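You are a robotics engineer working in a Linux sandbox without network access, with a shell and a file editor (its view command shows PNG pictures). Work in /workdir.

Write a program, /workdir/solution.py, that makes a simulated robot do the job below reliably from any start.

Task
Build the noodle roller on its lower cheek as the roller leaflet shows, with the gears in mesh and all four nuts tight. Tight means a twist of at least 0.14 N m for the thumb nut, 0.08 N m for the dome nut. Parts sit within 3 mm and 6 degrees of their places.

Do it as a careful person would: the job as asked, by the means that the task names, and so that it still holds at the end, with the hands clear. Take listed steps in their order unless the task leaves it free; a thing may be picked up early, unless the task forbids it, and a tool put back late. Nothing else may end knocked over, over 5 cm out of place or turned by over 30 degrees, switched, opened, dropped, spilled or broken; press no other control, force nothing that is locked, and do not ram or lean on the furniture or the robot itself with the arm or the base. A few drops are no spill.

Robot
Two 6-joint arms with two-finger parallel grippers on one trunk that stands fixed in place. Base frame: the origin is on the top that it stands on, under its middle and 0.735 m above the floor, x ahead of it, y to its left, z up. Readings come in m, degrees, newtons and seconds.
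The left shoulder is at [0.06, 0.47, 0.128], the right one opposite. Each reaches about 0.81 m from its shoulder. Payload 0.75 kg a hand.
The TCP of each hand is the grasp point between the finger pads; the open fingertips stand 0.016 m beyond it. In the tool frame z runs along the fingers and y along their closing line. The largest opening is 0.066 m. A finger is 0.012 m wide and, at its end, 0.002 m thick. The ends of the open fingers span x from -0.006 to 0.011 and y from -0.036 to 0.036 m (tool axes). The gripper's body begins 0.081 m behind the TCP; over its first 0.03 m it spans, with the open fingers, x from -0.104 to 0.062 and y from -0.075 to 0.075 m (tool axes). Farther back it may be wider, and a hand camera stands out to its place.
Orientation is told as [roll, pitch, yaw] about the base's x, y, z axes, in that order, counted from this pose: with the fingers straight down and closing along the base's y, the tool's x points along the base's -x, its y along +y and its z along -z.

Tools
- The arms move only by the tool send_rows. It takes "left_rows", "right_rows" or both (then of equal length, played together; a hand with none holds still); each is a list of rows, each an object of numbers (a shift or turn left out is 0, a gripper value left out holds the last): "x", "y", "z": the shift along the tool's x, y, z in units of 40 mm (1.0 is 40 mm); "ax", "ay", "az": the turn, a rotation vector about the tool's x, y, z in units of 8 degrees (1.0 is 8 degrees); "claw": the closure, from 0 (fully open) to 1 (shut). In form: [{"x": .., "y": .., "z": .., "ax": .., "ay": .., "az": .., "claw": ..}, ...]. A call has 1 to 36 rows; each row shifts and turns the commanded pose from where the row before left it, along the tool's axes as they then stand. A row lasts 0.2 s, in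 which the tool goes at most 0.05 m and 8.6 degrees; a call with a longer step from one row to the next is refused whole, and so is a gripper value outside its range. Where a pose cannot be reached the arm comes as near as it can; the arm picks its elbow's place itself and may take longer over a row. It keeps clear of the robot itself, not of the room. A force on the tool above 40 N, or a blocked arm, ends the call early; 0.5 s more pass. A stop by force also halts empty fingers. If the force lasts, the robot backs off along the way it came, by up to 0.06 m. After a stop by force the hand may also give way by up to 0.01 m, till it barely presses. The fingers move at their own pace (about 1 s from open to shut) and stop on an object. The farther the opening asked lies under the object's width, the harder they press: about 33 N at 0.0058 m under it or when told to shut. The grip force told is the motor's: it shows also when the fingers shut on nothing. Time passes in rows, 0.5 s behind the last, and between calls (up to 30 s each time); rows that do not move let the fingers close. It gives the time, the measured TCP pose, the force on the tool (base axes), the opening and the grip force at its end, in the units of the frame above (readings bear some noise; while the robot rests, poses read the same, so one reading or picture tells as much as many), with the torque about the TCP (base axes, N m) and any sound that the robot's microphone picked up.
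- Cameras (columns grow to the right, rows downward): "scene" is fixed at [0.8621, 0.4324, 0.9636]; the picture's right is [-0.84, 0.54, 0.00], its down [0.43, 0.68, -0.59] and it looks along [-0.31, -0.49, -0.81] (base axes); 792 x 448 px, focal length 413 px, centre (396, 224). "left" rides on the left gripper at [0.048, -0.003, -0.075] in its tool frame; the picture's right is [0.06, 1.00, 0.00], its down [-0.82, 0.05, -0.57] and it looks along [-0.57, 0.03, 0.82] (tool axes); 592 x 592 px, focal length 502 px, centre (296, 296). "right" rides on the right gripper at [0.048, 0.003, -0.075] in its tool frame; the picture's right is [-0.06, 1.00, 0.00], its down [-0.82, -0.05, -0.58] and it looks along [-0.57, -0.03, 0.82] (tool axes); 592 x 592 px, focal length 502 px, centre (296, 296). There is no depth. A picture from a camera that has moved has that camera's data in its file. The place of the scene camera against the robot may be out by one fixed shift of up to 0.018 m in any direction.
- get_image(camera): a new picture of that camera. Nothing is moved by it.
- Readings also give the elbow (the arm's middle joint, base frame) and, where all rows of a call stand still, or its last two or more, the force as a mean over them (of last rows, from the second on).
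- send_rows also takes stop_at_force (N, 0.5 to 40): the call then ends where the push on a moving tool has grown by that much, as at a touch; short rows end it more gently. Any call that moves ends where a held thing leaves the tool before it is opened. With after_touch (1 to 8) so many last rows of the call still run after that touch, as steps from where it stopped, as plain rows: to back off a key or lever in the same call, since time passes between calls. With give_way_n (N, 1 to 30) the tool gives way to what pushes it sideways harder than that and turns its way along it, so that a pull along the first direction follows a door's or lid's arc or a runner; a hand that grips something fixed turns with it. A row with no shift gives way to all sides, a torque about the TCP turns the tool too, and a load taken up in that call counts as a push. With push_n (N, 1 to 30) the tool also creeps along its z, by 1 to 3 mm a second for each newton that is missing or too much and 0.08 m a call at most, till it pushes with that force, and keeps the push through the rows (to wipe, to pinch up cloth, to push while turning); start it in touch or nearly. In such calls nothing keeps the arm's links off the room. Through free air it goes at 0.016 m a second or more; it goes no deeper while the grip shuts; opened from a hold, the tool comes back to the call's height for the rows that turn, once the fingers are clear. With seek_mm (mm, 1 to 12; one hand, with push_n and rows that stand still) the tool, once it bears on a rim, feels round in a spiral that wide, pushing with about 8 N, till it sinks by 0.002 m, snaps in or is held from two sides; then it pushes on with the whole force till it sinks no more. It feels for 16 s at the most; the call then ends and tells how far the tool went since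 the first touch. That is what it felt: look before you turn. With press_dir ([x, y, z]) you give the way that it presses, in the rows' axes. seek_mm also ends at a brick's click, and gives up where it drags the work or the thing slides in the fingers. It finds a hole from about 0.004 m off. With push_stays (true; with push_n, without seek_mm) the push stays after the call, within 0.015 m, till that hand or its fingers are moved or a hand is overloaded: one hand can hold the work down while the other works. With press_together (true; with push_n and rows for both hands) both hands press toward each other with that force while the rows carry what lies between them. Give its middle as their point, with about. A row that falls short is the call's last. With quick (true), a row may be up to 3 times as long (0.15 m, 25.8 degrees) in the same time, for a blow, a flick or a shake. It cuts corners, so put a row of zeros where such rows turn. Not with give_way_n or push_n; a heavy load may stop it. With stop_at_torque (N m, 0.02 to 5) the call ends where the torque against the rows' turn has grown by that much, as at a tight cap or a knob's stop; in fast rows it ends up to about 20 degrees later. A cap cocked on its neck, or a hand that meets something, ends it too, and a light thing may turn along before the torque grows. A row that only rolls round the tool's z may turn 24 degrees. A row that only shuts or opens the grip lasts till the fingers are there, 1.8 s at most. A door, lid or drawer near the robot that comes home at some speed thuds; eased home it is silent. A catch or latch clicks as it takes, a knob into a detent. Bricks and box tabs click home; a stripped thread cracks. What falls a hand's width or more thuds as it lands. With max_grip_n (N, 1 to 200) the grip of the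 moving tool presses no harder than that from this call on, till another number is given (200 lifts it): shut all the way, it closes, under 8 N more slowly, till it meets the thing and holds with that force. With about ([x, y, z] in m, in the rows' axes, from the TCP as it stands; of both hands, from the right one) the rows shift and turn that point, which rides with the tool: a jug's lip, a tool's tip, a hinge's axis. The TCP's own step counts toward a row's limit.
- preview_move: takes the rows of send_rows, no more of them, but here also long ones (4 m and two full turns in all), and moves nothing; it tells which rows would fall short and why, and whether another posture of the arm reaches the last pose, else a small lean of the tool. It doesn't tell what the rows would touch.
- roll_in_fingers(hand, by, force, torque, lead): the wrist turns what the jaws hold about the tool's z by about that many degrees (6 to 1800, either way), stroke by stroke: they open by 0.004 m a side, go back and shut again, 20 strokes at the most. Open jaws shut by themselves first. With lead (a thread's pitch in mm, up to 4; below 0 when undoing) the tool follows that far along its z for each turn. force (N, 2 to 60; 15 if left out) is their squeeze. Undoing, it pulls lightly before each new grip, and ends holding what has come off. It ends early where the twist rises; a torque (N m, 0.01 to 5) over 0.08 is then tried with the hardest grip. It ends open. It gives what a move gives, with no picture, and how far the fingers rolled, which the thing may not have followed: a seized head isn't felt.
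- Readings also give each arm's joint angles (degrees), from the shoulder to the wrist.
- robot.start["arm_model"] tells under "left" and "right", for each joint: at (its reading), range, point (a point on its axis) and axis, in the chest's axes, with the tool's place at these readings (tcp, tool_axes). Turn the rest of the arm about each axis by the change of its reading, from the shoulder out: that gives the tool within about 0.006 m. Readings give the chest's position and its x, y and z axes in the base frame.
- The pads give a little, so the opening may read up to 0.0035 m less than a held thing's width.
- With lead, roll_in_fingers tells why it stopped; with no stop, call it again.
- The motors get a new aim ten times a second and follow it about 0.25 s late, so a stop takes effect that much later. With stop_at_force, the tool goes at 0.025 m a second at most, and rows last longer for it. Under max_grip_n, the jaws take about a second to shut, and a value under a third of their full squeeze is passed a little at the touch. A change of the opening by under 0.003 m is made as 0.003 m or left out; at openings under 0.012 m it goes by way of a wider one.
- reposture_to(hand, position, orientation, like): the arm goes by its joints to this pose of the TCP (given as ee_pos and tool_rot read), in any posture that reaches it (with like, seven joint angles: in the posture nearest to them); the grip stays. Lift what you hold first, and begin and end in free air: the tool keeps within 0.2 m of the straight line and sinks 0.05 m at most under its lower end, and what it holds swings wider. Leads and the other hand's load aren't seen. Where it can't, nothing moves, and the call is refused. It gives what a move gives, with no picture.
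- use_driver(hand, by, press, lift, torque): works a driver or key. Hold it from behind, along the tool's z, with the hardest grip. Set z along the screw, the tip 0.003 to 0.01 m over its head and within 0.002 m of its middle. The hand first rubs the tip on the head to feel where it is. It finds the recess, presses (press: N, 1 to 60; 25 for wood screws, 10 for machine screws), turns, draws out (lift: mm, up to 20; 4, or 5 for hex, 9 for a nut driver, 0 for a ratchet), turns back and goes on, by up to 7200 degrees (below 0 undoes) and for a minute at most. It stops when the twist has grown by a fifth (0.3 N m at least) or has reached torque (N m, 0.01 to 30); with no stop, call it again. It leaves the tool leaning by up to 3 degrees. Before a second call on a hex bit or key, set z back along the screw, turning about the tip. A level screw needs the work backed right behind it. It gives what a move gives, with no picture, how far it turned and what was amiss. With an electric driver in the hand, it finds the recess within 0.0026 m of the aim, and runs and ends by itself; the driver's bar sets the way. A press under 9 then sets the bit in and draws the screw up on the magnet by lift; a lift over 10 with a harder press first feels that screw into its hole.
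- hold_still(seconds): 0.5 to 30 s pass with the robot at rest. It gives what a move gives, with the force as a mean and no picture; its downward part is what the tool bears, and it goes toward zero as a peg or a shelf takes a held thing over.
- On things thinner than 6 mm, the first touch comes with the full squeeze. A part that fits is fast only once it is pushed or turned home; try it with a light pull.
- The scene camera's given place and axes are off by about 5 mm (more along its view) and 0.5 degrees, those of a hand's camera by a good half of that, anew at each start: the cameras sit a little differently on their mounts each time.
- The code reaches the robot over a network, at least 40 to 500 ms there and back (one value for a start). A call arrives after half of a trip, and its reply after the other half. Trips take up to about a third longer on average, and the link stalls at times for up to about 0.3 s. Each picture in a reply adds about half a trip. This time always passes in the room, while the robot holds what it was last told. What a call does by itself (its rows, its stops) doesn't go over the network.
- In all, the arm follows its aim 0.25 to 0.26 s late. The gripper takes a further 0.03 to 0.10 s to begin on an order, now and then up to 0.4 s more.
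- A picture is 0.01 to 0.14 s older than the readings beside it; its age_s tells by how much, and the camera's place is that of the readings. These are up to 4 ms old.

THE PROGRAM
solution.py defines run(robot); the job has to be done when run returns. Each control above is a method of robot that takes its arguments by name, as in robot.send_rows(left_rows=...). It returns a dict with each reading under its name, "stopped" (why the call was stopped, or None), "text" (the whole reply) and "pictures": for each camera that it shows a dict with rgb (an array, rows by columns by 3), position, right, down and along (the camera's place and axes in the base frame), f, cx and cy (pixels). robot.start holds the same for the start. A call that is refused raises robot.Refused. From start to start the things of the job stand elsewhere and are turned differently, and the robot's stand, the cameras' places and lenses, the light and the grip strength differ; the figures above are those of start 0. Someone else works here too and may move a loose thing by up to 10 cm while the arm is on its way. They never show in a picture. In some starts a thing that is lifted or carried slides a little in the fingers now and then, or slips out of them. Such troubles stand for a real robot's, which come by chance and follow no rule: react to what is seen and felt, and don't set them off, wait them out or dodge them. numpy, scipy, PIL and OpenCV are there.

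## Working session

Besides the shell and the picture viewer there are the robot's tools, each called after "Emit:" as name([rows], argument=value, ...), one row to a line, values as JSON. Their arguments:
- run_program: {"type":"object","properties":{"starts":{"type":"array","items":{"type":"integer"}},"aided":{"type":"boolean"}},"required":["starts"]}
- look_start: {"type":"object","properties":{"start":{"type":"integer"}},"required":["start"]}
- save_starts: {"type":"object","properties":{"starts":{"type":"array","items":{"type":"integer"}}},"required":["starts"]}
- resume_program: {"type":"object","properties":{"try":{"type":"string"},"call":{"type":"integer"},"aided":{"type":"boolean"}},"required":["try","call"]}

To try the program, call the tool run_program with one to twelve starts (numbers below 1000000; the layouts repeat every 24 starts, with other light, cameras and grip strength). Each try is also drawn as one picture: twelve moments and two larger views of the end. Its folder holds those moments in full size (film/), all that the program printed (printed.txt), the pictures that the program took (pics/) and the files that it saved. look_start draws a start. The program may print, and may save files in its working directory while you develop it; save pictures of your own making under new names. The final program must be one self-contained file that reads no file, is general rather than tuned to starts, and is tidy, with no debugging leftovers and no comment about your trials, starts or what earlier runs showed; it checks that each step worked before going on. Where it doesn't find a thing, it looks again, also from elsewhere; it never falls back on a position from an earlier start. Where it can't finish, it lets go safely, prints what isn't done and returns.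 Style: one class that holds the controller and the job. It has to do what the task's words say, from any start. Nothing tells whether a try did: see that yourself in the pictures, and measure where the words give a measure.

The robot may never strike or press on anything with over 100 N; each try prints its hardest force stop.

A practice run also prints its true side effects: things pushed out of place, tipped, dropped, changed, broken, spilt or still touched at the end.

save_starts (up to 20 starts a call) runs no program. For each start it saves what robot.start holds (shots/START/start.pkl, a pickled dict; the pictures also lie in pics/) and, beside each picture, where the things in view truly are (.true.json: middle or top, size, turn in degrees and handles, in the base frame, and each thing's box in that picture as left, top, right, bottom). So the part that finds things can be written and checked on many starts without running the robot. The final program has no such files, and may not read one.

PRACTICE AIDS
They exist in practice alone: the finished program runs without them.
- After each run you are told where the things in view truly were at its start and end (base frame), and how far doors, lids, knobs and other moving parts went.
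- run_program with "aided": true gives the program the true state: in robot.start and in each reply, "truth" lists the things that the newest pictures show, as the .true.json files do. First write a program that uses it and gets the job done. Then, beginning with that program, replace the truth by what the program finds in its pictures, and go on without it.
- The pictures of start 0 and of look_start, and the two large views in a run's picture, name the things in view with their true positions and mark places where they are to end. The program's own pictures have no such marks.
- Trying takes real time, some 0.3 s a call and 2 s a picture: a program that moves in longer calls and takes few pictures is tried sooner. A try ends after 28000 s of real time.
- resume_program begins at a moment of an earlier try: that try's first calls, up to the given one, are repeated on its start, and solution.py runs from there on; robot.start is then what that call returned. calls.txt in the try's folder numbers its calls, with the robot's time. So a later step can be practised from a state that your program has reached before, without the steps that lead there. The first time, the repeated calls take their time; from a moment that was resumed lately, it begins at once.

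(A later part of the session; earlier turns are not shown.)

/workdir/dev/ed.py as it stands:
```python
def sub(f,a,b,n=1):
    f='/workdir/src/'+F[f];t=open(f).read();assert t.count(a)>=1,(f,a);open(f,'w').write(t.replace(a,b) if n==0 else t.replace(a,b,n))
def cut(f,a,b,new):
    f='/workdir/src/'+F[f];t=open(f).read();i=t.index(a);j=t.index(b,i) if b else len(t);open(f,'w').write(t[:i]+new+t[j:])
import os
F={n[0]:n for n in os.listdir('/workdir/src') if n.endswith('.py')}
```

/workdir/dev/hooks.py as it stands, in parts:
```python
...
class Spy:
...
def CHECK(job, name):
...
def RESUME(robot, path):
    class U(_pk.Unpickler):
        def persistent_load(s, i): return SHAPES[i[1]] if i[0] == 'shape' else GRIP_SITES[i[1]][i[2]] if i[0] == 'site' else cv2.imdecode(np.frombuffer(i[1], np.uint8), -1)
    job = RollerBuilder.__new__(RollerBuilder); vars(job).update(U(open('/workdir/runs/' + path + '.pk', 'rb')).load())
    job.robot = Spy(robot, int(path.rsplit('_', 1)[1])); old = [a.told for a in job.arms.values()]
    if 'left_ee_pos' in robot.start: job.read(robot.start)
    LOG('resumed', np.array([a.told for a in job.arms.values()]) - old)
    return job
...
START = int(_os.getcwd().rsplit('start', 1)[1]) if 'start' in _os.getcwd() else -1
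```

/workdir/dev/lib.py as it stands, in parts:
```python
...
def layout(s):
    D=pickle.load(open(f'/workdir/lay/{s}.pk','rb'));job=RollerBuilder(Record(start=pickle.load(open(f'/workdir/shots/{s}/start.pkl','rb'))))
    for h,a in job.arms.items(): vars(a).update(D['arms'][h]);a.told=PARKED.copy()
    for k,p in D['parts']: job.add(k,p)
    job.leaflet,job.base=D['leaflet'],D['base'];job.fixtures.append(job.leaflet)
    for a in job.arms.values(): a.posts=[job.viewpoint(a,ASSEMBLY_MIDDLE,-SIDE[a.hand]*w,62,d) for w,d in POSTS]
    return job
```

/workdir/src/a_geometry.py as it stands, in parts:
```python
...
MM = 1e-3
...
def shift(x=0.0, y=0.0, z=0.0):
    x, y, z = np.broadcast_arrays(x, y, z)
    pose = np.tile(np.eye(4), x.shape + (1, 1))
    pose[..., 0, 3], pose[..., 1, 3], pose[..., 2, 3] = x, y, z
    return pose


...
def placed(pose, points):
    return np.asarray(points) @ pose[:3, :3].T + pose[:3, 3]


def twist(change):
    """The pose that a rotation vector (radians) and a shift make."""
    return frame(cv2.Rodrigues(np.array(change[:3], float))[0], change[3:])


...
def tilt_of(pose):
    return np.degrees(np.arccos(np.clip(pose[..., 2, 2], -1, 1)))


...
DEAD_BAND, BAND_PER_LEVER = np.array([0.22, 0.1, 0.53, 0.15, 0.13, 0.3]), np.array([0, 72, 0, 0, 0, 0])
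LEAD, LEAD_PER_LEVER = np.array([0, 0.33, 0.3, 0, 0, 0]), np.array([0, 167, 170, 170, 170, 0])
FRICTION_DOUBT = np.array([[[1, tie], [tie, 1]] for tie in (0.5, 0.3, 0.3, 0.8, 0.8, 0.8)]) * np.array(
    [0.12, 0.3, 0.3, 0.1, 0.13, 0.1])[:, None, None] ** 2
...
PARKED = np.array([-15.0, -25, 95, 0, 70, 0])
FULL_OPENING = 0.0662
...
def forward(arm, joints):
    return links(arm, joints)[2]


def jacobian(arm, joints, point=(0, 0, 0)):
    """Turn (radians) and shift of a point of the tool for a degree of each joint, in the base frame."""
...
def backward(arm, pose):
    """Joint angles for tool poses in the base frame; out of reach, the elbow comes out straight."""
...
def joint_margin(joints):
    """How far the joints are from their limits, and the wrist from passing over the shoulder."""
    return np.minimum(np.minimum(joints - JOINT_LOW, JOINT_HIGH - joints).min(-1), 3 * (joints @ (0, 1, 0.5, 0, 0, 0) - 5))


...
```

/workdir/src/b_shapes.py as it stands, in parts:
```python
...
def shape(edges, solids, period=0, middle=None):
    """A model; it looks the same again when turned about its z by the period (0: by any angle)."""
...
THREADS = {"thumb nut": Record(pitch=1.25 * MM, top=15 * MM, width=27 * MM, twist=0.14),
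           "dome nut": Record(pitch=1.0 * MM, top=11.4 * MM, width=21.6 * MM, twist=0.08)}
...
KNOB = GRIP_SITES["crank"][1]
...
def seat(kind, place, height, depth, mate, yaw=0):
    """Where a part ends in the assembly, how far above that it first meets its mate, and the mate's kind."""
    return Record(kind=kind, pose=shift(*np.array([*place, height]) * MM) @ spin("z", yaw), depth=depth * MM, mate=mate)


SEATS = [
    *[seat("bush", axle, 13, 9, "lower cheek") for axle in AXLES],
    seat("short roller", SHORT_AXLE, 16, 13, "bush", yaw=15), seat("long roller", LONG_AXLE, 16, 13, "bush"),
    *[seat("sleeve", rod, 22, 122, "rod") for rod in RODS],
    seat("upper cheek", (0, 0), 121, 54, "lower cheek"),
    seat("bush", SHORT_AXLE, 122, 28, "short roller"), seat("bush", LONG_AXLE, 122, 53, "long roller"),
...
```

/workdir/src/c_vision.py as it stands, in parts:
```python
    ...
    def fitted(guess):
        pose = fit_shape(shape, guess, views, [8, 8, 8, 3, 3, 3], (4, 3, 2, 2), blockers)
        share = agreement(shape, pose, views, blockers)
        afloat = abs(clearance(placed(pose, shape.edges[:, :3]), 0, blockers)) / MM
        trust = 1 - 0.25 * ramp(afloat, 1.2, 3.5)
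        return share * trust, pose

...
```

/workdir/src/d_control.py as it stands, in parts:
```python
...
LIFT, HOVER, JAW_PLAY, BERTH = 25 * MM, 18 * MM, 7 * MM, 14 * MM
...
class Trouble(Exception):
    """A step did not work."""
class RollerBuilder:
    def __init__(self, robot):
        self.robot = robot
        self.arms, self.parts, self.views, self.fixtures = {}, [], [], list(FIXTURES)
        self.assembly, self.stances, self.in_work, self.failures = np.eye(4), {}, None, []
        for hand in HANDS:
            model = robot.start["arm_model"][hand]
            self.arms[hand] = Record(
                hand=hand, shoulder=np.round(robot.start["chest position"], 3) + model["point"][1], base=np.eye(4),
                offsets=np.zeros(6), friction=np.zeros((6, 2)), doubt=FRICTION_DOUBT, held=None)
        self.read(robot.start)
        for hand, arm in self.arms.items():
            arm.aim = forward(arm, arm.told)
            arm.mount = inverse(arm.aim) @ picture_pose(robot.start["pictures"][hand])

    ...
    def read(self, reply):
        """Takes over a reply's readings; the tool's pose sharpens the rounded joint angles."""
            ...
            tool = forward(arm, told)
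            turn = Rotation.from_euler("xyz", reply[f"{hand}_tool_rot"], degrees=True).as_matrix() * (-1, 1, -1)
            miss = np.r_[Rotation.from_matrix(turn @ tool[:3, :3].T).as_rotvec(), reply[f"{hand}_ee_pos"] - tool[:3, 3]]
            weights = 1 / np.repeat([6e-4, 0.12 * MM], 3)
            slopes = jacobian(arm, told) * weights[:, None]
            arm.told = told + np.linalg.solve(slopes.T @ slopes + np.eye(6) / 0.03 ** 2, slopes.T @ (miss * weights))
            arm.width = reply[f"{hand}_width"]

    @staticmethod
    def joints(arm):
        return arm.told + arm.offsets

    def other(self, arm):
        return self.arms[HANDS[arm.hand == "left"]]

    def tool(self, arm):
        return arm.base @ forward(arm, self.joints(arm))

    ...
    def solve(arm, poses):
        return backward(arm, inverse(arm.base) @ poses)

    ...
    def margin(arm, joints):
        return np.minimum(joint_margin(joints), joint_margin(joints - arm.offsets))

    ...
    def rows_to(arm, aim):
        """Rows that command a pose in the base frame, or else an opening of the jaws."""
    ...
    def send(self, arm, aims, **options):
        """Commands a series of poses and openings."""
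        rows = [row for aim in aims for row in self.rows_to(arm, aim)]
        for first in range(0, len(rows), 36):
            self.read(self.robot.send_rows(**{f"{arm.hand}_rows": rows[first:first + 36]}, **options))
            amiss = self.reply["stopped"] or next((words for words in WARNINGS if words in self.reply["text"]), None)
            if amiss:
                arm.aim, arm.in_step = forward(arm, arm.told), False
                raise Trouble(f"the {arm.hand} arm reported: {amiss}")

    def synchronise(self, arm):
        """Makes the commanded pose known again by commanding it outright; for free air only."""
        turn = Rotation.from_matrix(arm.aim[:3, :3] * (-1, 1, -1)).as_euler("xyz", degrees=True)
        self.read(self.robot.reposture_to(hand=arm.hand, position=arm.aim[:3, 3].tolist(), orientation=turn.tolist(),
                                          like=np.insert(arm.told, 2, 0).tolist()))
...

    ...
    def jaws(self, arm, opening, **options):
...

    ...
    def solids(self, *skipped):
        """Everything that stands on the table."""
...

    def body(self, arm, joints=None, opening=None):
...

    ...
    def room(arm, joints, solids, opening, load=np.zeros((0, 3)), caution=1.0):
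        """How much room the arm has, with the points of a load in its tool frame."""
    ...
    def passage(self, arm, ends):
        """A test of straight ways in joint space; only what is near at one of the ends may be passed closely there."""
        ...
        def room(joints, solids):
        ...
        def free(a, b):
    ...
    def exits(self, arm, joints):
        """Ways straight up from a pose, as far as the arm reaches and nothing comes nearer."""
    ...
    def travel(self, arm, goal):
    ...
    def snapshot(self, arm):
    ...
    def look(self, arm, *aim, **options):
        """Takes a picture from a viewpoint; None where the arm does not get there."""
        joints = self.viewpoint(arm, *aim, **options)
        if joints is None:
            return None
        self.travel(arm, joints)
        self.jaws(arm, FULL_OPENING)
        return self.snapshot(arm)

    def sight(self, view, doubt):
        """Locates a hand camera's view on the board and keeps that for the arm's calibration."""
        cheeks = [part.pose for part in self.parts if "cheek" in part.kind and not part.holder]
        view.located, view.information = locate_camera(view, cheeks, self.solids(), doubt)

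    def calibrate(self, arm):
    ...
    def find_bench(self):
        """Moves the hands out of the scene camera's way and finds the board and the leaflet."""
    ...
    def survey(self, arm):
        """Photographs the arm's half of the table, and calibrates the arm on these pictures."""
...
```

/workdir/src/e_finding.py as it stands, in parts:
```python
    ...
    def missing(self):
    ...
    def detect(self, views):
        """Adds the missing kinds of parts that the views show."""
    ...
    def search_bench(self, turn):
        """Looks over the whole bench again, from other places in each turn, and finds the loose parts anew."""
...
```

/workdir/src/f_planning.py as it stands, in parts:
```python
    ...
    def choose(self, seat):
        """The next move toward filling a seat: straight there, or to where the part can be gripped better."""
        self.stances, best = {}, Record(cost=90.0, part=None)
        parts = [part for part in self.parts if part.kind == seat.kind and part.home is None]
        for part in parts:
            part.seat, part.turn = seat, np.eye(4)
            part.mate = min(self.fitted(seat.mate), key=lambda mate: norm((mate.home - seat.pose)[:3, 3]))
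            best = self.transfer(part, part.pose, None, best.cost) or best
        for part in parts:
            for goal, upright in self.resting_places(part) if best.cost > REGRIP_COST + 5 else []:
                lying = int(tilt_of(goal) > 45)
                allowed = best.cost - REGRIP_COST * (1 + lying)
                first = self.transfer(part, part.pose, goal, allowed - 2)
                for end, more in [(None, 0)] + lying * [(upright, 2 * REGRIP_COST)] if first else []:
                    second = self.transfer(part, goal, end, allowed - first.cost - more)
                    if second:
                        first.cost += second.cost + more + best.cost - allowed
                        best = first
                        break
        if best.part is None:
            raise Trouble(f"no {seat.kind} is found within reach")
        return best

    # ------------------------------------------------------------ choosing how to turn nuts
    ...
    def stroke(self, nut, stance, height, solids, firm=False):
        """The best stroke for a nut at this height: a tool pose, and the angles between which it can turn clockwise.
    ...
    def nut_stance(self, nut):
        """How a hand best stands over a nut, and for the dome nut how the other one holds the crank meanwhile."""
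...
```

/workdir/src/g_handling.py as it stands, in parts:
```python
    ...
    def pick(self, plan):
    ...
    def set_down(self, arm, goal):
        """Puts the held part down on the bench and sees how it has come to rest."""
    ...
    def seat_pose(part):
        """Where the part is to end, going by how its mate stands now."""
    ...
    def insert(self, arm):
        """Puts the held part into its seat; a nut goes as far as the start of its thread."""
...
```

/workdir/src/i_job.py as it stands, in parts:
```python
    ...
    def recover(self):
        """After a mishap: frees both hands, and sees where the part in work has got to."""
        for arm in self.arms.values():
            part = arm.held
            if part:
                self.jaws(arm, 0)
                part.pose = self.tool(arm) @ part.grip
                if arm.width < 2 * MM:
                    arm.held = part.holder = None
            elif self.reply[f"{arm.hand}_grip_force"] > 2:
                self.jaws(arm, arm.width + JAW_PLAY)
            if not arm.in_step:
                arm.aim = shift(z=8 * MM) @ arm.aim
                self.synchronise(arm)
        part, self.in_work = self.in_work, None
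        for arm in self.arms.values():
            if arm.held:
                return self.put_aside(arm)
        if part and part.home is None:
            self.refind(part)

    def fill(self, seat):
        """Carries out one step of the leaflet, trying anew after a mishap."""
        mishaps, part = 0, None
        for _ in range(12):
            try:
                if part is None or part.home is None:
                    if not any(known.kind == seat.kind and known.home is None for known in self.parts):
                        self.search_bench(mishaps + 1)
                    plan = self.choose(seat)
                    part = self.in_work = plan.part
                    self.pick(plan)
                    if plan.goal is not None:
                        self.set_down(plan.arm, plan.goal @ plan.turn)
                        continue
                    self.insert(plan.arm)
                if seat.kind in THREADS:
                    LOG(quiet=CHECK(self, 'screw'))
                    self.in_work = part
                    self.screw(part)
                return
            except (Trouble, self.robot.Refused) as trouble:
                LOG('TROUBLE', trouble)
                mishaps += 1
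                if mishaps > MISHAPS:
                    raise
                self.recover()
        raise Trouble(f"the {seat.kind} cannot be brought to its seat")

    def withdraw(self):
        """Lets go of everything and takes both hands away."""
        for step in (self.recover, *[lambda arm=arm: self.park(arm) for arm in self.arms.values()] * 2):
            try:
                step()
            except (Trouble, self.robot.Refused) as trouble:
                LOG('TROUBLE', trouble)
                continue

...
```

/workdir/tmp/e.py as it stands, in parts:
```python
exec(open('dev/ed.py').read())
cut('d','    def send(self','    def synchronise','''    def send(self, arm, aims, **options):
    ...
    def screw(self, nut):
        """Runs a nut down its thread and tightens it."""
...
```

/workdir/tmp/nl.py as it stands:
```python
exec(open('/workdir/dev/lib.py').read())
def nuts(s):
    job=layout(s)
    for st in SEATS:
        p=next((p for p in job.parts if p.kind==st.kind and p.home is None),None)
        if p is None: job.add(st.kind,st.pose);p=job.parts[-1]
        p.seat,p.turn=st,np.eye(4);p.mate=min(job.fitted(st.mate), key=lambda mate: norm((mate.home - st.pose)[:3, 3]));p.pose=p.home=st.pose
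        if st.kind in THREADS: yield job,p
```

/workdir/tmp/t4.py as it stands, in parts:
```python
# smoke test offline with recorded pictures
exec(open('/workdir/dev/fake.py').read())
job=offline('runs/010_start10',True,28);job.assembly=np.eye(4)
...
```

```bash
cd /workdir && cat > tmp/e2.py <<'E'
exec(open('dev/ed.py').read())
cut('i','    def fill(self, seat):','    def withdraw(','''    def next_move(self, seat):
        plan = self.choose(seat)
        if plan is None:
            self.search_bench(len(self.failures) + 1)
            plan = self.choose(seat)
        if plan is None:
            raise Trouble(f"no {seat.kind} is found within reach")
        return plan

    def fill(self, seat):
        """Carries out one step of the leaflet, trying anew after a mishap."""
        self.failures, part = [], None
        for _ in range(14):
            try:
                if part is None or part.home is None:
                    plan = self.next_move(seat)
                    part = self.in_work = plan.part
                    self.pick(plan)
                    if plan.goal is not None:
                        self.set_down(plan.arm, plan.goal @ plan.turn)
                        continue
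                    self.insert(plan.arm)
                if seat.kind in THREADS:
                    LOG(quiet=CHECK(self, 'screw'))
                    self.screw(part)
                return
            except (Trouble, self.robot.Refused) as trouble:
                LOG('TROUBLE', trouble)
                self.failures.append(self.tool(self.last_moved))
                if len(self.failures) > MISHAPS:
                    raise
                self.recover()
        raise Trouble(f"the {seat.kind} cannot be brought to its seat")

''')
sub('i','''            if not arm.in_step:
                arm.aim = shift(z=8 * MM) @ arm.aim
                self.synchronise(arm)
''','''            self.regain(arm)
''')
sub('d','''    @staticmethod
    def aim_for(''','''    def regain(self, arm):
        """After a stop: rises a little from where the hand has got to."""
        if not arm.in_step:
            arm.aim = shift(z=8 * MM) @ arm.aim
            self.synchronise(arm)

    @staticmethod
    def aim_for(''')
sub('d','''        rows = [row for aim in aims for row in self.rows_to(arm, aim)]
''','''        self.last_moved, rows = arm, [row for aim in aims for row in self.rows_to(arm, aim)]
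''')
sub('d','''        self.assembly, self.stances, self.in_work, self.failures = np.eye(4), {}, None, []
''','''        self.assembly, self.stances, self.failures = np.eye(4), {}, []
        self.in_work = self.last_moved = None
''')
sub('d','''        self.travel(arm, joints)
        self.jaws(arm, FULL_OPENING)
        return self.snapshot(arm)
''','''        try:
            self.travel(arm, joints)
            self.jaws(arm, FULL_OPENING)
        except Trouble as trouble:
            LOG('TROUBLE look', trouble)
            self.regain(arm)
            return None
        return self.snapshot(arm)
''')
sub('f','''        """The next move toward filling a seat: straight there, or to where the part can be gripped better."""''','''        """The next move toward filling a seat: straight there, or to where the part can be gripped better; or None."""''')
sub('f','''        if best.part is None:
            raise Trouble(f"no {seat.kind} is found within reach")
        return best
''','''        return best if best.part else None
''')
E
python3 tmp/e2.py
cat > exp/full.py <<'E'
RES = {}
def run(robot):
    try:
        if START in RES: job = RESUME(robot, RES[START])
        else:
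            job = RollerBuilder(Spy(robot)); job.find_bench()
            for arm in job.arms.values(): job.survey(arm)
            job.detect(job.views); LOG(job.missing())
        for p in job.fitted():
            if p.kind in THREADS and p.home is not p.seat.pose: job.in_work = p; job.screw(p)
        for st in SEATS[len(job.fitted()) - 4:]:
            CHECK(job, st.kind); job.fill(st)
        LOG('DONE')
    except Exception: LOG(_tb.format_exc())
    CHECK(job, 'end'); job.in_work = None; job.withdraw()
E
cat > dev/fake.py <<'E'
exec(open('/workdir/dev/lib.py').read())
import traceback
rng=np.random.default_rng(0)
def fake(job):
    job.n=job.rows=0
    for a in job.arms.values(): a.tb=rng.uniform(.75,1.3,6);a.b0=rng.normal(0,[.08,.2,.2,.07,.1,.07]);a.told=PARKED.copy();a.in_step=True;a.friction=np.zeros((6,2));a.doubt=FRICTION_DOUBT;a.aim=forward(a,a.told)
    def send(arm,aims,**k):
        job.n+=1;job.last_moved=arm;job.rows+=4
        for A in aims:
            if np.isscalar(A):
                job.rows+=5;fn=[f.name for f in traceback.extract_stack()]
                arm.width=(max(A,THREADS[job.in_work.kind].width-.001) if 'run_down' in fn or 'tighten' in fn else A) or (.016 if k.get('max_grip_n')==12 else job.in_work.site.width);continue
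            job.rows+=len(job.rows_to(arm,A))
            N=twist(np.r_[rng.normal(0,np.radians(.1),3),rng.normal(0,.0003,3)])
            m=joint_margin(backward(arm,A))
            if m<-4: print('   margin %.1f'%m,job.in_work and job.in_work.kind,[f.name for f in traceback.extract_stack()[-5:-1]],backward(arm,A))
            c=backward(arm,A@N);g=jacobian(arm,c,(0,0,-.1))[5];c=c-LEAD-LEAD_PER_LEVER*g-arm.b0;b=arm.tb*(DEAD_BAND-BAND_PER_LEVER*g);arm.told=np.clip(arm.told,c-b,c+b)
    job.send=send
E
cat > tmp/smoke.py <<'E'
# whole job offline with a fake arm and no vision
exec(open('/workdir/dev/fake.py').read())
MISHAPS=0;CHECK=lambda *a:0
_L=LOG
LOG=lambda *a,**k:a and a[0] in os.environ.get('L','').split(',') and _L('  ',*a)
for s in map(int,sys.argv[1:]):
    job=layout(s);fake(job);t=time.time();job.robot.Refused=KeyError;job.reply=dict(job.reply)
    job.snapshot=lambda a:Record();job.refit=lambda p,pose,*a:(pose,.8);job.synchronise=lambda a:0
    def inspect(arm,p):
        if p.holder: p.pose=job.tool(arm)@p.grip
        else: p.pose=shift(z=(.005 if p.home is None else (p.home-p.seat.pose)[2,3])*(p.kind in THREADS))@job.seat_pose(p)
        for m in job.fitted(): m.pose=m.home
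        return .8
    job.inspect=inspect
    job.wrist_torque=lambda a:.4 if 'tighten' in [f.name for f in traceback.extract_stack()] else .09
    def sb(turn): raise Trouble('search')
    job.search_bench=sb
    r0=job.route
    def route(arm,goal):
        try: return r0(arm,goal)
        except Trouble:
            ends=np.array([job.joints(arm),goal]);free=job.passage(arm,ends)
            load=placed(arm.held.grip,arm.held.shape.points) if arm.held else np.zeros((0,3))
            for e in ends:
                print('end',arm.hand,e,(arm.base@forward(arm,e))[:3,3]*1e3,(arm.base@forward(arm,e))[:3,2],'exits',len(job.exits(arm,e)),'margin',job.margin(arm,e),'room',job.room(arm,e,job.solids(),arm.width,load)*1e3,job.room(arm,e,job.body(job.other(arm)),arm.width,load)*1e3)
                for h in job.solve(arm,shift(z=np.arange(1,2)*.01)@arm.base@forward(arm,e)): print('    ',h,'%.1f %.1f %.1f'%(job.margin(arm,h),job.room(arm,h,job.solids(),arm.width,load)*1e3,job.room(arm,h,job.body(job.other(arm)),arm.width,load)*1e3),free(e,h))
            raise
    if 'V' in os.environ: job.route=route
    try:
        for st in SEATS: job.fill(st)
        job.in_work=None;job.withdraw();r=[bool(np.abs(job.joints(a)-PARKED)[:3].max()<6) for a in job.arms.values()]
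    except Exception as e: r=(st.kind,repr(e),[f'{f.name}:{f.lineno}' for f in traceback.extract_tb(e.__traceback__)])
    print(s,r,'calls',job.n,'sim %.0fs cpu %.0fs'%(job.rows*.2,time.time()-t),flush=True)
E
export OMP_NUM_THREADS=1; (L=screw timeout 500 python3 tmp/smoke.py 10 2 2>&1 | head -40 > tmp/o0) & (sleep 3; L=screw timeout 500 python3 tmp/smoke.py 12 6 2>&1 | head -40 >tmp/o1); wait; cat tmp/o0 tmp/o1 | cut -c1-220
```

```text
   screw right 10 c15
   screw left 10 c15
   screw right 0 c5
   screw right 7 c17
10 [True, True] calls 435 sim 983s cpu 63s
   screw left 44 c88
   margin -8.6 thumb nut ['screw', 'tighten', 'glide', 'follow'] [ 35.03  57.56  18.41  37.43  70.2  135.01]
   screw left 15 c20
   screw right 10 c15
   screw left 44 c93
2 [True, True] calls 640 sim 1577s cpu 70s
   screw left 38 c74
   margin -7.0 thumb nut ['screw', 'tighten', 'glide', 'follow'] [ 36.55  55.98  19.98  30.01  77.88 138.52]
   screw left 10 c16
   screw right 10 c15
   screw left 37 c81
12 [True, True] calls 583 sim 1419s cpu 71s
   screw left 28 c54
   screw left 10 c15
   screw right 1 c7
   screw right 11 c35
6 [True, True] calls 542 sim 1262s cpu 108s
```

```bash
cd /workdir && cat > tmp/t.py <<'E'
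exec(open('/workdir/tmp/nl.py').read())
for s in map(int,sys.argv[1:]):
    out=[]
    for job,nut in nuts(s):
        t=time.time()
        try: st=job.nut_stance(nut)
        except Trouble as e: out.append('FAIL');continue
        solids=job.solids(nut)+(job.body(job.other(st.arm), st.hold.joints, KNOB.width + JAW_PLAY) if st.hold else [])
        l,f=(job.stroke(nut,st,0,solids,firm) for firm in (False,True))
        out.append('%s L%d q%d l%d/%d f%d/%d %ds'%(st.arm.hand[0],180-tilt_of(st.attitude),job.solve(st.arm,l.tool)[2]-st.arm.offsets[2],l.length,l.worth/l.length*1e3-10,f.length,f.worth/f.length*1e3-10,time.time()-t))
    print(s,' | '.join(out),flush=True)
E
export OMP_NUM_THREADS=1; (timeout 500 python3 tmp/t.py 0 1 2 3 4 5 6 7 8 9 10 11 2>&1 | head -40 > tmp/o0) & (sleep 3; timeout 500 python3 tmp/t.py 12 13 14 15 16 17 18 19 20 21 22 23 2>&1 | head -40 >tmp/o1); wait; cat tmp/o0 tmp/o1 | cut -c1-220
```

```text
0 r L25 q35 l60/7 f30/10 1s | l L24 q34 l60/7 f30/10 2s | r L9 q56 l336/8 f48/10 0s | r L27 q36 l48/5 f21/5 22s
1 r L35 q35 l40/7 f27/10 2s | l L15 q36 l336/7 f48/10 0s | r L10 q41 l336/8 f48/10 0s | r L40 q34 l28/7 f27/5 23s
2 l L44 q35 l32/7 f15/8 1s | l L15 q35 l332/7 f48/10 0s | r L10 q45 l336/8 f48/10 0s | l L44 q35 l28/7 f27/5 24s
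3 r L21 q35 l88/7 f30/10 1s | l L10 q40 l336/8 f48/10 0s | r L0 q56 l336/10 f48/10 0s | l L34 q35 l36/7 f27/5 38s
4 l L11 q35 l336/7 f48/10 0s | l L0 q59 l336/10 f48/10 0s | r L10 q46 l336/8 f48/10 0s | l L10 q51 l336/7 f48/7 15s
5 r L16 q35 l104/7 f33/10 2s | l L10 q54 l336/8 f48/10 0s | r L3 q56 l336/10 f48/10 0s | r L15 q36 l188/7 f15/7 39s
6 l L28 q36 l52/7 f30/10 3s | l L10 q54 l336/8 f48/10 0s | r L1 q55 l336/10 f48/10 0s | r L11 q38 l72/13 f24/8 44s
7 l L15 q36 l332/7 f48/10 0s | l L0 q55 l332/10 f48/10 0s | r L10 q56 l336/8 f48/10 0s | l L10 q42 l188/7 f48/7 30s
8 r L35 q36 l40/7 f27/10 2s | l L9 q55 l332/8 f48/10 0s | r L10 q42 l336/8 f48/10 0s | l L21 q37 l112/7 f18/7 29s
9 r L14 q34 l332/7 f48/10 0s | r L16 q34 l72/7 f30/10 5s | r L0 q55 l332/10 f48/10 0s | r L11 q37 l176/7 f42/5 18s
10 r L10 q56 l336/8 f48/10 0s | l L10 q35 l336/8 f48/10 0s | r L0 q75 l336/10 f48/10 0s | r L7 q56 l336/7 f48/8 14s
11 r L10 q38 l336/8 f48/10 0s | l L7 q56 l336/10 f48/10 0s | r L0 q63 l336/10 f48/10 0s | r L10 q41 l188/7 f48/7 55s
12 l L38 q35 l40/7 f18/8 2s | l L10 q37 l332/8 f48/10 0s | r L10 q51 l336/8 f48/10 0s | l L37 q35 l32/7 f27/5 28s
13 r L10 q40 l336/8 f48/10 0s | l L10 q49 l336/8 f48/10 0s | r L0 q64 l336/10 f48/10 0s | r L10 q38 l188/8 f36/13 31s
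14 l L10 q52 l336/8 f48/10 0s | l L0 q72 l336/10 f48/10 0s | l L10 q41 l336/8 f48/10 0s | l L4 q56 l188/8 f48/13 31s
15 r L11 q37 l336/7 f42/10 2s | l L10 q39 l336/8 f48/10 0s | r L0 q62 l336/10 f48/10 0s | r L10 q45 l336/7 f48/7 15s
16 l L22 q34 l64/7 f30/10 4s | l L6 q55 l336/10 f48/10 0s | r L10 q46 l336/8 f48/10 0s | l L10 q35 l188/7 f48/5 19s
17 l L10 q37 l336/8 f48/10 0s | l L0 q61 l336/10 f48/10 0s | r L10 q39 l336/8 f48/10 0s | l L10 q48 l180/8 f45/10 25s
18 r L10 q39 l336/8 f48/10 0s | l L10 q37 l336/8 f48/10 0s | r L0 q63 l336/10 f48/10 0s | r L10 q40 l184/8 f48/7 28s
19 r L11 q35 l336/7 f48/10 0s | l L10 q50 l336/8 f48/10 0s | r L0 q59 l336/10 f48/10 0s | r L10 q38 l188/7 f45/7 38s
20 l L18 q34 l64/7 f33/10 3s | l L5 q56 l336/10 f48/10 0s | r L13 q37 l336/7 f48/10 0s | l L10 q37 l180/7 f48/7 19s
21 r L25 q35 l60/7 f30/10 3s | l L10 q45 l336/8 f48/10 0s | r L9 q56 l336/8 f48/10 0s | r L29 q34 l72/7 f27/7 33s
22 r L32 q35 l48/7 f27/10 3s | l L0 q60 l332/10 f48/10 0s | r L10 q46 l332/8 f48/10 0s | l L10 q49 l180/8 f48/7 23s
23 r L23 q36 l64/7 f33/10 4s | l L10 q49 l336/8 f48/10 0s | r L7 q56 l336/10 f48/10 0s | r L28 q35 l72/7 f30/7 36s
```

Emit:
run_program(starts=[10,13,2,6,0,22,4,8])

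```text
start 10: the program ran to its end; ended at 718 s after 468 calls; force stops 0; side effects: none; picture: runs/022_start10/film.png
truly, at the start (base frame, m): bush middle [0.431, -0.196, 0.02], turned 70.0 degrees; bush middle [0.318, -0.437, 0.02], turned 149.0 degrees; bush middle [0.475, -0.458, 0.02], turned -146.0 degrees; upper cheek middle [0.464, 0.184, 0.031], turned 88.0 degrees; bush middle [0.523, -0.361, 0.02], turned -124.0 degrees; spacer sleeve middle [0.353, -0.268, 0.062], turned 88.0 degrees; short roller middle [0.445, -0.371, 0.081], turned 88.0 degrees; spacer sleeve middle [0.35, -0.388, 0.062], turned 88.0 degrees; gear middle [0.661, 0.266, 0.014], turned -79.0 degrees; long roller middle [0.448, -0.291, 0.094], turned 88.0 degrees; gear middle [0.578, 0.304, 0.013], turned 145.0 degrees; spacer sleeve middle [0.352, -0.328, 0.062], turned 88.0 degrees; crank middle [0.651, 0.212, 0.024], turned 176.0 degrees; thumb nut middle [0.358, -0.201, 0.02], turned -85.0 degrees; thumb nut middle [0.334, -0.071, 0.02], turned -163.0 degrees; thumb nut middle [0.576, 0.05, 0.02], turned 126.0 degrees
truly, at the end (base frame, m): bush middle [0.431, -0.196, 0.02], turned 70.0 degrees; bush middle [0.318, -0.437, 0.02], turned 149.0 degrees; bush middle [0.395, -0.065, 0.021], turned -81.0 degrees; upper cheek middle [0.464, 0.184, 0.031], turned 88.0 degrees; bush middle [0.394, -0.094, 0.021], turned -42.0 degrees; spacer sleeve middle [0.353, -0.268, 0.062], turned 88.0 degrees; short roller middle [0.394, -0.094, 0.082], turned 102.0 degrees; spacer sleeve middle [0.35, -0.388, 0.062], turned 88.0 degrees; gear middle [0.661, 0.266, 0.014], turned -79.0 degrees; long roller middle [0.433, -0.357, 0.042], turned 171.0 degrees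; gear middle [0.578, 0.304, 0.013], turned 145.0 degrees; spacer sleeve middle [0.352, -0.328, 0.062], turned 88.0 degrees; crank middle [0.651, 0.212, 0.024], turned 176.0 degrees; thumb nut middle [0.359, -0.201, 0.02], turned -85.0 degrees; thumb nut middle [0.334, -0.071, 0.02], turned -163.0 degrees; thumb nut middle [0.577, 0.05, 0.02], turned 126.0 degrees

start 13: the program ran to its end; ended at 1570 s after 870 calls; force stops 0; side effects: none; picture: runs/022_start13/film.png
truly, at the start (base frame, m): bush middle [0.569, -0.207, 0.02], turned -103.0 degrees; bush middle [0.577, -0.024, 0.02], turned -68.0 degrees; bush middle [0.497, -0.2, 0.02], turned -102.0 degrees; upper cheek middle [0.465, 0.219, 0.031], turned 87.0 degrees; bush middle [0.393, -0.255, 0.02], turned -48.0 degrees; spacer sleeve middle [0.348, -0.231, 0.062], turned 87.0 degrees; short roller middle [0.438, -0.336, 0.081], turned 87.0 degrees; spacer sleeve middle [0.343, -0.351, 0.062], turned 87.0 degrees; gear middle [0.364, 0.081, 0.017], turned 107.0 degrees; long roller middle [0.442, -0.256, 0.094], turned 87.0 degrees; gear middle [0.514, -0.129, 0.017], turned 172.0 degrees; spacer sleeve middle [0.345, -0.291, 0.062], turned 87.0 degrees; crank middle [0.624, 0.126, 0.031], turned -153.0 degrees; thumb nut middle [0.563, -0.075, 0.02], turned -113.0 degrees; thumb nut middle [0.382, 0.193, 0.02], turned -176.0 degrees; thumb nut middle [0.364, 0.351, 0.014], turned -178.0 degrees
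truly, at the end (base frame, m): bush middle [0.391, -0.057, 0.021], turned -108.0 degrees; upper cheek middle [0.423, -0.045, 0.126], turned 86.0 degrees; bush middle [0.391, -0.057, 0.13], turned -23.0 degrees; spacer sleeve middle [0.45, -0.047, 0.071], turned 67.0 degrees; short roller middle [0.391, -0.057, 0.082], turned 101.0 degrees; spacer sleeve middle [0.388, -0.106, 0.071], turned 116.0 degrees; gear middle [0.393, -0.027, 0.144], turned 174.0 degrees; long roller middle [0.393, -0.028, 0.095], turned 83.0 degrees; gear middle [0.391, -0.057, 0.144], turned -166.0 degrees; spacer sleeve middle [0.396, 0.021, 0.071], turned 144.0 degrees; crank middle [0.367, -0.025, 0.171], turned 173.0 degrees; thumb nut middle [0.45, -0.046, 0.138], turned 132.0 degrees; thumb nut middle [0.397, 0.021, 0.138], turned 45.0 degrees; thumb nut middle [0.388, -0.106, 0.138], turned -127.0 degrees; dome nut middle [0.393, -0.028, 0.174], turned -109.0 degrees

start 2: the program ran to its end; ended at 2108 s after 1310 calls; force stops 0; side effects: none; picture: runs/022_start2/film.png
truly, at the start (base frame, m): bush middle [0.524, -0.142, 0.02], turned 125.0 degrees; bush middle [0.525, -0.422, 0.013], turned -178.0 degrees; bush middle [0.655, 0.046, 0.02], turned 76.0 degrees; upper cheek middle [0.54, 0.236, 0.031], turned 92.0 degrees; bush middle [0.736, -0.293, 0.02], turned 22.0 degrees; spacer sleeve middle [0.461, -0.222, 0.062], turned 92.0 degrees; short roller middle [0.559, -0.319, 0.081], turned 92.0 degrees; spacer sleeve middle [0.465, -0.342, 0.062], turned 92.0 degrees; gear middle [0.622, -0.152, 0.017], turned -80.0 degrees; long roller middle [0.556, -0.239, 0.094], turned 92.0 degrees; gear middle [0.462, 0.213, 0.017], turned -168.0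 degrees; spacer sleeve middle [0.463, -0.282, 0.062], turned 92.0 degrees; crank middle [0.716, 0.159, 0.031], turned -132.0 degrees; thumb nut middle [0.465, 0.114, 0.02], turned -3.0 degrees; thumb nut middle [0.525, 0.398, 0.008], turned -87.0 degrees; thumb nut middle [0.477, 0.36, 0.014], turned 174.0 degrees
truly, at the end (base frame, m): bush middle [0.489, -0.016, 0.13], turned 56.0 degrees; upper cheek middle [0.521, -0.03, 0.126], turned 91.0 degrees; spacer sleeve middle [0.488, 0.034, 0.071], turned 159.0 degrees; short roller middle [0.49, -0.045, 0.082], turned 106.0 degrees; spacer sleeve middle [0.547, -0.03, 0.071], turned 84.0 degrees; gear middle [0.49, -0.045, 0.144], turned -72.0 degrees; long roller middle [0.489, -0.016, 0.095], turned 87.0 degrees; gear middle [0.489, -0.016, 0.144], turned -92.0 degrees; crank middle [0.461, -0.015, 0.171], turned 177.0 degrees; thumb nut middle [0.488, 0.033, 0.138], turned -179.0 degrees; thumb nut middle [0.49, -0.095, 0.138], turned -142.0 degrees; thumb nut middle [0.547, -0.03, 0.138], turned -66.0 degrees; dome nut middle [0.489, -0.016, 0.179], turned -10.0 degrees

start 6: the program ran to its end; ended at 938 s after 694 calls; force stops 0; side effects: none; picture: runs/022_start6/film.png
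truly, at the start (base frame, m): bush middle [0.634, -0.219, 0.02], turned 134.0 degrees; bush middle [0.548, -0.207, 0.02], turned 83.0 degrees; bush middle [0.679, -0.291, 0.02], turned -41.0 degrees; upper cheek middle [0.447, 0.24, 0.031], turned 95.0 degrees; bush middle [0.317, -0.294, 0.008], turned 22.0 degrees; spacer sleeve middle [0.39, -0.221, 0.062], turned 95.0 degrees; short roller middle [0.493, -0.313, 0.081], turned 95.0 degrees; spacer sleeve middle [0.4, -0.341, 0.062], turned 95.0 degrees; gear middle [0.6, -0.028, 0.017], turned -165.0 degrees; long roller middle [0.486, -0.233, 0.094], turned 95.0 degrees; gear middle [0.642, 0.133, 0.017], turned 71.0 degrees; spacer sleeve middle [0.395, -0.281, 0.062], turned 95.0 degrees; crank middle [0.485, 0.106, 0.031], turned 19.0 degrees; thumb nut middle [0.405, 0.111, 0.02], turned -175.0 degrees; thumb nut middle [0.356, -0.039, 0.02], turned -159.0 degrees; thumb nut middle [0.344, 0.322, 0.02], turned -168.0 degrees
truly, at the end (base frame, m): bush middle [0.407, -0.015, 0.021], turned 170.0 degrees; bush middle [0.41, -0.044, 0.13], turned 105.0 degrees; upper cheek middle [0.439, -0.027, 0.126], turned 95.0 degrees; bush middle [0.317, -0.294, 0.008], turned 22.0 degrees; spacer sleeve middle [0.414, -0.093, 0.072], turned 104.0 degrees; short roller middle [0.41, -0.044, 0.082], turned 110.0 degrees; spacer sleeve middle [0.402, 0.035, 0.072], turned 165.0 degrees; gear middle [0.6, -0.028, 0.017], turned -165.0 degrees; long roller middle [0.407, -0.015, 0.095], turned 95.0 degrees; gear middle [0.642, 0.133, 0.017], turned 71.0 degrees; spacer sleeve middle [0.466, -0.024, 0.072], turned 96.0 degrees; crank middle [0.485, 0.106, 0.031], turned 19.0 degrees; thumb nut middle [0.405, 0.111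, 0.02], turned -175.0 degrees; thumb nut middle [0.356, -0.039, 0.02], turned -159.0 degrees; thumb nut middle [0.344, 0.322, 0.02], turned -168.0 degrees; dome nut middle [0.541, 0.403, 0.009], turned 93.0 degrees

start 0: the program ran to its end; ended at 2087 s after 1041 calls; force stops 0; side effects: none; picture: runs/022_start0/film.png
truly, at the start (base frame, m): bush middle [0.582, -0.193, 0.02], turned 154.0 degrees; bush middle [0.643, -0.155, 0.02], turned -138.0 degrees; bush middle [0.727, -0.382, 0.012], turned 131.0 degrees; upper cheek middle [0.545, 0.202, 0.031], turned 88.0 degrees; bush middle [0.639, 0.008, 0.02], turned -106.0 degrees; spacer sleeve middle [0.437, -0.25, 0.062], turned 88.0 degrees; short roller middle [0.529, -0.353, 0.081], turned 88.0 degrees; spacer sleeve middle [0.434, -0.37, 0.062], turned 88.0 degrees; gear middle [0.73, 0.175, 0.017], turned 102.0 degrees; long roller middle [0.532, -0.273, 0.094], turned 88.0 degrees; gear middle [0.609, 0.293, 0.017], turned -169.0 degrees; spacer sleeve middle [0.436, -0.31, 0.062], turned 88.0 degrees; crank middle [0.509, 0.338, 0.009], turned -170.0 degrees; thumb nut middle [0.475, 0.061, 0.02], turned -30.0 degrees; thumb nut middle [0.394, 0.186, 0.012], turned 18.0 degrees; thumb nut middle [0.415, 0.306, 0.02], turned 55.0 degrees
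truly, at the end (base frame, m): bush middle [0.476, -0.075, 0.021], turned -158.0 degrees; bush middle [0.477, -0.046, 0.021], turned -143.0 degrees; bush middle [0.477, -0.045, 0.13], turned -110.0 degrees; upper cheek middle [0.507, -0.061, 0.126], turned 88.0 degrees; bush middle [0.476, -0.075, 0.13], turned -143.0 degrees; spacer sleeve middle [0.474, -0.124, 0.072], turned 98.0 degrees; short roller middle [0.476, -0.075, 0.082], turned 101.0 degrees; spacer sleeve middle [0.479, 0.004, 0.071], turned 168.0 degrees; gear middle [0.731, 0.175, 0.017], turned 102.0 degrees; long roller middle [0.477, -0.045, 0.095], turned 89.0 degrees; gear middle [0.609, 0.293, 0.017], turned -169.0 degrees; spacer sleeve middle [0.534, -0.062, 0.071], turned 68.0 degrees; crank middle [0.509, 0.338, 0.009], turned -170.0 degrees; thumb nut middle [0.479, 0.004, 0.138], turned -155.0 degrees; thumb nut middle [0.534, -0.062, 0.138], turned 1.0 degrees; thumb nut middle [0.474, -0.124, 0.146], turned 1.0 degrees

start 22: the program ran to its end; ended at 1381 s after 785 calls; force stops 0; side effects: none; picture: runs/022_start22/film.png
truly, at the start (base frame, m): bush middle [0.48, -0.304, 0.02], turned -112.0 degrees; bush middle [0.583, 0.069, 0.02], turned -118.0 degrees; bush middle [0.578, -0.196, 0.02], turned 153.0 degrees; upper cheek middle [0.484, 0.307, 0.031], turned 87.0 degrees; bush middle [0.371, -0.084, 0.02], turned 168.0 degrees; spacer sleeve middle [0.365, -0.143, 0.062], turned 87.0 degrees; short roller middle [0.455, -0.247, 0.081], turned 87.0 degrees; spacer sleeve middle [0.359, -0.262, 0.062], turned 87.0 degrees; gear middle [0.668, 0.045, 0.013], turned -21.0 degrees; long roller middle [0.459, -0.167, 0.094], turned 87.0 degrees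; gear middle [0.539, -0.042, 0.017], turned 96.0 degrees; spacer sleeve middle [0.362, -0.203, 0.062], turned 87.0 degrees; crank middle [0.612, 0.244, 0.031], turned -60.0 degrees; thumb nut middle [0.442, 0.192, 0.02], turned 81.0 degrees; thumb nut middle [0.644, 0.425, 0.011], turned 26.0 degrees; thumb nut middle [0.34, 0.425, 0.013], turned 84.0 degrees
truly, at the end (base frame, m): bush middle [0.459, 0.074, 0.13], turned -111.0 degrees; bush middle [0.448, 0.047, 0.021], turned -70.0 degrees; bush middle [0.448, 0.047, 0.13], turned -162.0 degrees; upper cheek middle [0.483, 0.048, 0.126], turned 67.0 degrees; bush middle [0.459, 0.074, 0.021], turned 142.0 degrees; spacer sleeve middle [0.507, 0.038, 0.071], turned 45.0 degrees; short roller middle [0.448, 0.047, 0.082], turned 99.0 degrees; spacer sleeve middle [0.429, 0.001, 0.072], turned 87.0 degrees; gear middle [0.67, 0.045, 0.012], turned -20.0 degrees; long roller middle [0.459, 0.074, 0.095], turned 70.0 degrees; gear middle [0.539, -0.042, 0.017], turned 96.0 degrees; spacer sleeve middle [0.479, 0.119, 0.071], turned 115.0 degrees; crank middle [0.612, 0.244, 0.031], turned -60.0 degrees; thumb nut middle [0.507, 0.038, 0.138], turned -56.0 degrees; thumb nut middle [0.479, 0.119, 0.138], turned -175.0 degrees; thumb nut middle [0.429, 0.001, 0.145], turned 155.0 degrees

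start 4: the program ran to its end; ended at 1365 s after 716 calls; force stops 0; side effects: none; picture: runs/022_start4/film.png
truly, at the start (base frame, m): bush middle [0.325, -0.375, 0.008], turned 8.0 degrees; bush middle [0.349, -0.098, 0.02], turned 83.0 degrees; bush middle [0.629, -0.19, 0.02], turned 21.0 degrees; upper cheek middle [0.49, 0.302, 0.031], turned 86.0 degrees; bush middle [0.399, -0.257, 0.02], turned 85.0 degrees; spacer sleeve middle [0.366, -0.146, 0.062], turned 86.0 degrees; short roller middle [0.455, -0.252, 0.081], turned 86.0 degrees; spacer sleeve middle [0.359, -0.266, 0.062], turned 86.0 degrees; gear middle [0.625, 0.035, 0.017], turned 93.0 degrees; long roller middle [0.46, -0.172, 0.094], turned 86.0 degrees; gear middle [0.686, 0.352, 0.015], turned -105.0 degrees; spacer sleeve middle [0.363, -0.206, 0.062], turned 86.0 degrees; crank middle [0.652, 0.254, 0.031], turned 171.0 degrees; thumb nut middle [0.338, 0.295, 0.01], turned -51.0 degrees; thumb nut middle [0.55, 0.081, 0.02], turned 173.0 degrees; thumb nut middle [0.355, 0.372, 0.02], turned -167.0 degrees
truly, at the end (base frame, m): bush middle [0.411, 0.056, 0.131], turned 36.0 degrees; bush middle [0.419, 0.055, 0.023], turned 122.0 degrees; bush middle [0.416, 0.026, 0.023], turned -38.0 degrees; upper cheek middle [0.439, 0.038, 0.13], turned 83.0 degrees; bush middle [0.407, 0.027, 0.131], turned 65.0 degrees; spacer sleeve middle [0.471, 0.034, 0.078], turned 79.0 degrees; short roller middle [0.411, 0.027, 0.084], turned 94.0 degrees; spacer sleeve middle [0.406, -0.022, 0.073], turned 103.0 degrees; gear middle [0.625, 0.036, 0.017], turned 93.0 degrees; long roller middle [0.414, 0.056, 0.096], turned 91.0 degrees; gear middle [0.688, 0.352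, 0.014], turned -105.0 degrees; spacer sleeve middle [0.421, 0.105, 0.073], turned 60.0 degrees; crank middle [0.652, 0.254, 0.031], turned 171.0 degrees; thumb nut middle [0.4, -0.022, 0.147], turned -87.0 degrees; thumb nut middle [0.466, 0.034, 0.144], turned 36.0 degrees; thumb nut middle [0.416, 0.105, 0.14], turned 29.0 degrees

start 8: the program ran to its end; ended at 2120 s after 1269 calls; force stops 0; side effects: none; picture: runs/022_start8/film.png
truly, at the start (base frame, m): bush middle [0.546, -0.362, 0.02], turned -170.0 degrees; bush middle [0.69, -0.099, 0.02], turned 158.0 degrees; bush middle [0.551, -0.232, 0.02], turned -13.0 degrees; upper cheek middle [0.507, 0.28, 0.031], turned 90.0 degrees; bush middle [0.391, -0.127, 0.02], turned 118.0 degrees; spacer sleeve middle [0.409, -0.175, 0.062], turned 90.0 degrees; short roller middle [0.503, -0.275, 0.081], turned 90.0 degrees; spacer sleeve middle [0.408, -0.295, 0.062], turned 90.0 degrees; gear middle [0.606, -0.074, 0.017], turned 97.0 degrees; long roller middle [0.504, -0.195, 0.094], turned 90.0 degrees; gear middle [0.65, -0.005, 0.017], turned 71.0 degrees; spacer sleeve middle [0.409, -0.235, 0.062], turned 90.0 degrees; crank middle [0.585, 0.134, 0.031], turned 14.0 degrees; thumb nut middle [0.67, 0.145, 0.02], turned 142.0 degrees; thumb nut middle [0.487, 0.166, 0.02], turned -52.0 degrees; thumb nut middle [0.399, 0.195, 0.02], turned -72.0 degrees
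truly, at the end (base frame, m): bush middle [0.445, 0.0, 0.021], turned 115.0 degrees; bush middle [0.446, 0.028, 0.13], turned -158.0 degrees; bush middle [0.445, -0.001, 0.13], turned 3.0 degrees; upper cheek middle [0.477, 0.013, 0.126], turned 88.0 degrees; bush middle [0.446, 0.028, 0.021], turned 142.0 degrees; spacer sleeve middle [0.443, -0.05, 0.071], turned 78.0 degrees; short roller middle [0.445, -0.001, 0.082], turned 102.0 degrees; spacer sleeve middle [0.447, 0.078, 0.071], turned 152.0 degrees; gear middle [0.445, -0.001, 0.144], turned 98.0 degrees; long roller middle [0.446, 0.028, 0.095], turned 92.0 degrees; gear middle [0.446, 0.028, 0.144], turned 91.0 degrees; spacer sleeve middle [0.503, 0.012, 0.071], turned 56.0 degrees; crank middle [0.418, 0.028, 0.171], turned -178.0 degrees; thumb nut middle [0.443, -0.05, 0.138], turned -15.0 degrees; thumb nut middle [0.503, 0.012, 0.138], turned -161.0 degrees; thumb nut middle [0.447, 0.078, 0.138], turned 163.0 degrees
```

```bash
cd /workdir; awk '{printf "%s %s %s | ",$1,$2,$3}' tmp/mon.txt; echo; for s in 10 13 2 6 0 22 4 8; do echo "== $s"; dev/lg 022_start$s 170 | grep -E "TROUBLE|Error|DONE|!!|Trouble:" | head -12; done
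```

```text
04:39 1.30 352 | 04:42 0.80 1499 | 04:45 1.46 1512 | 04:48 0.76 1585 | 04:51 0.45 1555 | 04:54 0.51 1561 | 04:57 0.45 1591 | 05:00 0.50 1490 | 05:03 0.55 1492 | 05:06 0.66 1523 | 05:09 0.23 1333 | 05:12 0.16 1340 | 05:15 0.14 1337 | 05:18 0.04 1328 | 05:21 0.14 1318 | 05:24 0.19 1314 | 05:27 0.22 1318 | 05:30 0.20 1319 | 05:33 0.28 1155 | 05:36 0.23 1141 | 05:39 0.14 1138 | 05:42 0.16 1127 | 05:45 0.08 1126 | 05:48 0.15 995 | 05:51 0.21 992 | 05:54 0.19 1021 | 05:57 0.12 906 | 06:00 0.12 719 | 06:03 0.13 737 | 06:06 0.14 718 | 06:09 0.25 528 | 06:12 0.17 495 | 06:15 0.05 490 | 06:18 0.00 487 | 06:21 0.00 318 | 
== 10
190 TROUBLE the long roller is not seen in the fingers
294 TROUBLE no long roller is found within reach
380 TROUBLE no long roller is found within reach
467 TROUBLE no long roller is found within reach
<run_path>.Trouble: no long roller is found within reach
== 13
403 !! send_rows ['stopped in row 27 (right hand): the held thing left the tool; the commanded pose is now the measured one']
403 TROUBLE the right arm reported: stopped in row 27 (right hand): the held thing left the tool; the commanded pose is now the measured one
707 TROUBLE the crank is not seen in the fingers
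803 !! send_rows ['stopped in row 21 (right hand): the held thing left the tool; the commanded pose is now the measured one']
803 TROUBLE the right arm reported: stopped in row 21 (right hand): the held thing left the tool; the commanded pose is now the measured one
868 DONE
== 2
574 !! send_rows ['stopped in row 6 (left hand): the held thing left the tool; the commanded pose is now the measured one']
574 TROUBLE the left arm reported: stopped in row 6 (left hand): the held thing left the tool; the commanded pose is now the measured one
602 !! send_rows ['stopped in row 7 (left hand): the held thing left the tool; the commanded pose is now the measured one']
602 TROUBLE the left arm reported: stopped in row 7 (left hand): the held thing left the tool; the commanded pose is now the measured one
887 TROUBLE the thumb nut does not come tight
982 !! send_rows ['stopped in row 18 (left hand): the held thing left the tool; the commanded pose is now the measured one']
982 TROUBLE the left arm reported: stopped in row 18 (left hand): the held thing left the tool; the commanded pose is now the measured one
999 !! send_rows ['stopped in row 13 (left hand): the held thing left the tool; the commanded pose is now the measured one']
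999 TROUBLE the left arm reported: stopped in row 13 (left hand): the held thing left the tool; the commanded pose is now the measured one
 if _time.time() - _T0 > CAP * 60 and not s.__dict__.get('capped'): s.capped = 1; raise TimeoutError('cap')
TimeoutError: cap
1310 !! send_rows ['left hand out of reach, approached as far as the arm can: row 3 (row 3: joint 5 at its end (1 is at the shoulder); short by .018 m and 5.0 degrees)']
== 6
433 TROUBLE no bush is found within reach
520 TROUBLE no bush is found within reach
606 TROUBLE no bush is found within reach
693 TROUBLE no bush is found within reach
<run_path>.Trouble: no bush is found within reach
== 0
324 TROUBLE the upper cheek does not go home
573 !! send_rows ['stopped in row 9 (right hand): the held thing left the tool; the commanded pose is now the measured one']
573 TROUBLE the right arm reported: stopped in row 9 (right hand): the held thing left the tool; the commanded pose is now the measured one
772 TROUBLE the thumb nut does not go home
868 TROUBLE no thumb nut is found within reach
954 TROUBLE no thumb nut is found within reach
1040 TROUBLE no thumb nut is found within reach
<run_path>.Trouble: no thumb nut is found within reach
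== 22
584 !! send_rows ['stopped in row 9 (right hand): the held thing left the tool; the commanded pose is now the measured one']
584 TROUBLE the right arm reported: stopped in row 9 (right hand): the held thing left the tool; the commanded pose is now the measured one
742 !! send_rows ['stopped in row 24 (right hand): the held thing left the tool; the commanded pose is now the measured one']
742 TROUBLE the right arm reported: stopped in row 24 (right hand): the held thing left the tool; the commanded pose is now the measured one
761 TROUBLE the thumb nut is not seen on its thread
779 TROUBLE the thumb nut is not seen on its thread
783 TROUBLE the thumb nut is not seen on its thread
<run_path>.Trouble: the thumb nut is not seen on its thread
== 4
396 !! send_rows ['stopped in row 4 (right hand): the held thing left the tool; the commanded pose is now the measured one']
396 TROUBLE the right arm reported: stopped in row 4 (right hand): the held thing left the tool; the commanded pose is now the measured one
421 !! send_rows ['heard: thud', 'stopped in row 6 (right hand): the held thing left the tool; the commanded pose is now the measured one']
421 TROUBLE the right arm reported: stopped in row 6 (right hand): the held thing left the tool; the commanded pose is now the measured one
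556 !! send_rows ['stopped in row 33 (left hand): the held thing left the tool; the commanded pose is now the measured one']
556 TROUBLE the left arm reported: stopped in row 33 (left hand): the held thing left the tool; the commanded pose is now the measured one
701 !! send_rows ['stopped in row 24 (right hand): the held thing left the tool; the commanded pose is now the measured one']
701 TROUBLE the right arm reported: stopped in row 24 (right hand): the held thing left the tool; the commanded pose is now the measured one
706 TROUBLE the thumb nut is not seen on its thread
710 TROUBLE the thumb nut is not seen on its thread
714 TROUBLE the thumb nut is not seen on its thread
<run_path>.Trouble: the thumb nut is not seen on its thread
== 8
567 !! send_rows ['stopped in row 7 (right hand): the held thing left the tool; the commanded pose is now the measured one']
567 TROUBLE the right arm reported: stopped in row 7 (right hand): the held thing left the tool; the commanded pose is now the measured one
1001 TROUBLE the crank does not go home
1096 TROUBLE no crank is found within reach
1182 TROUBLE no crank is found within reach
1268 TROUBLE no crank is found within reach
<run_path>.Trouble: no crank is found within reach
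```

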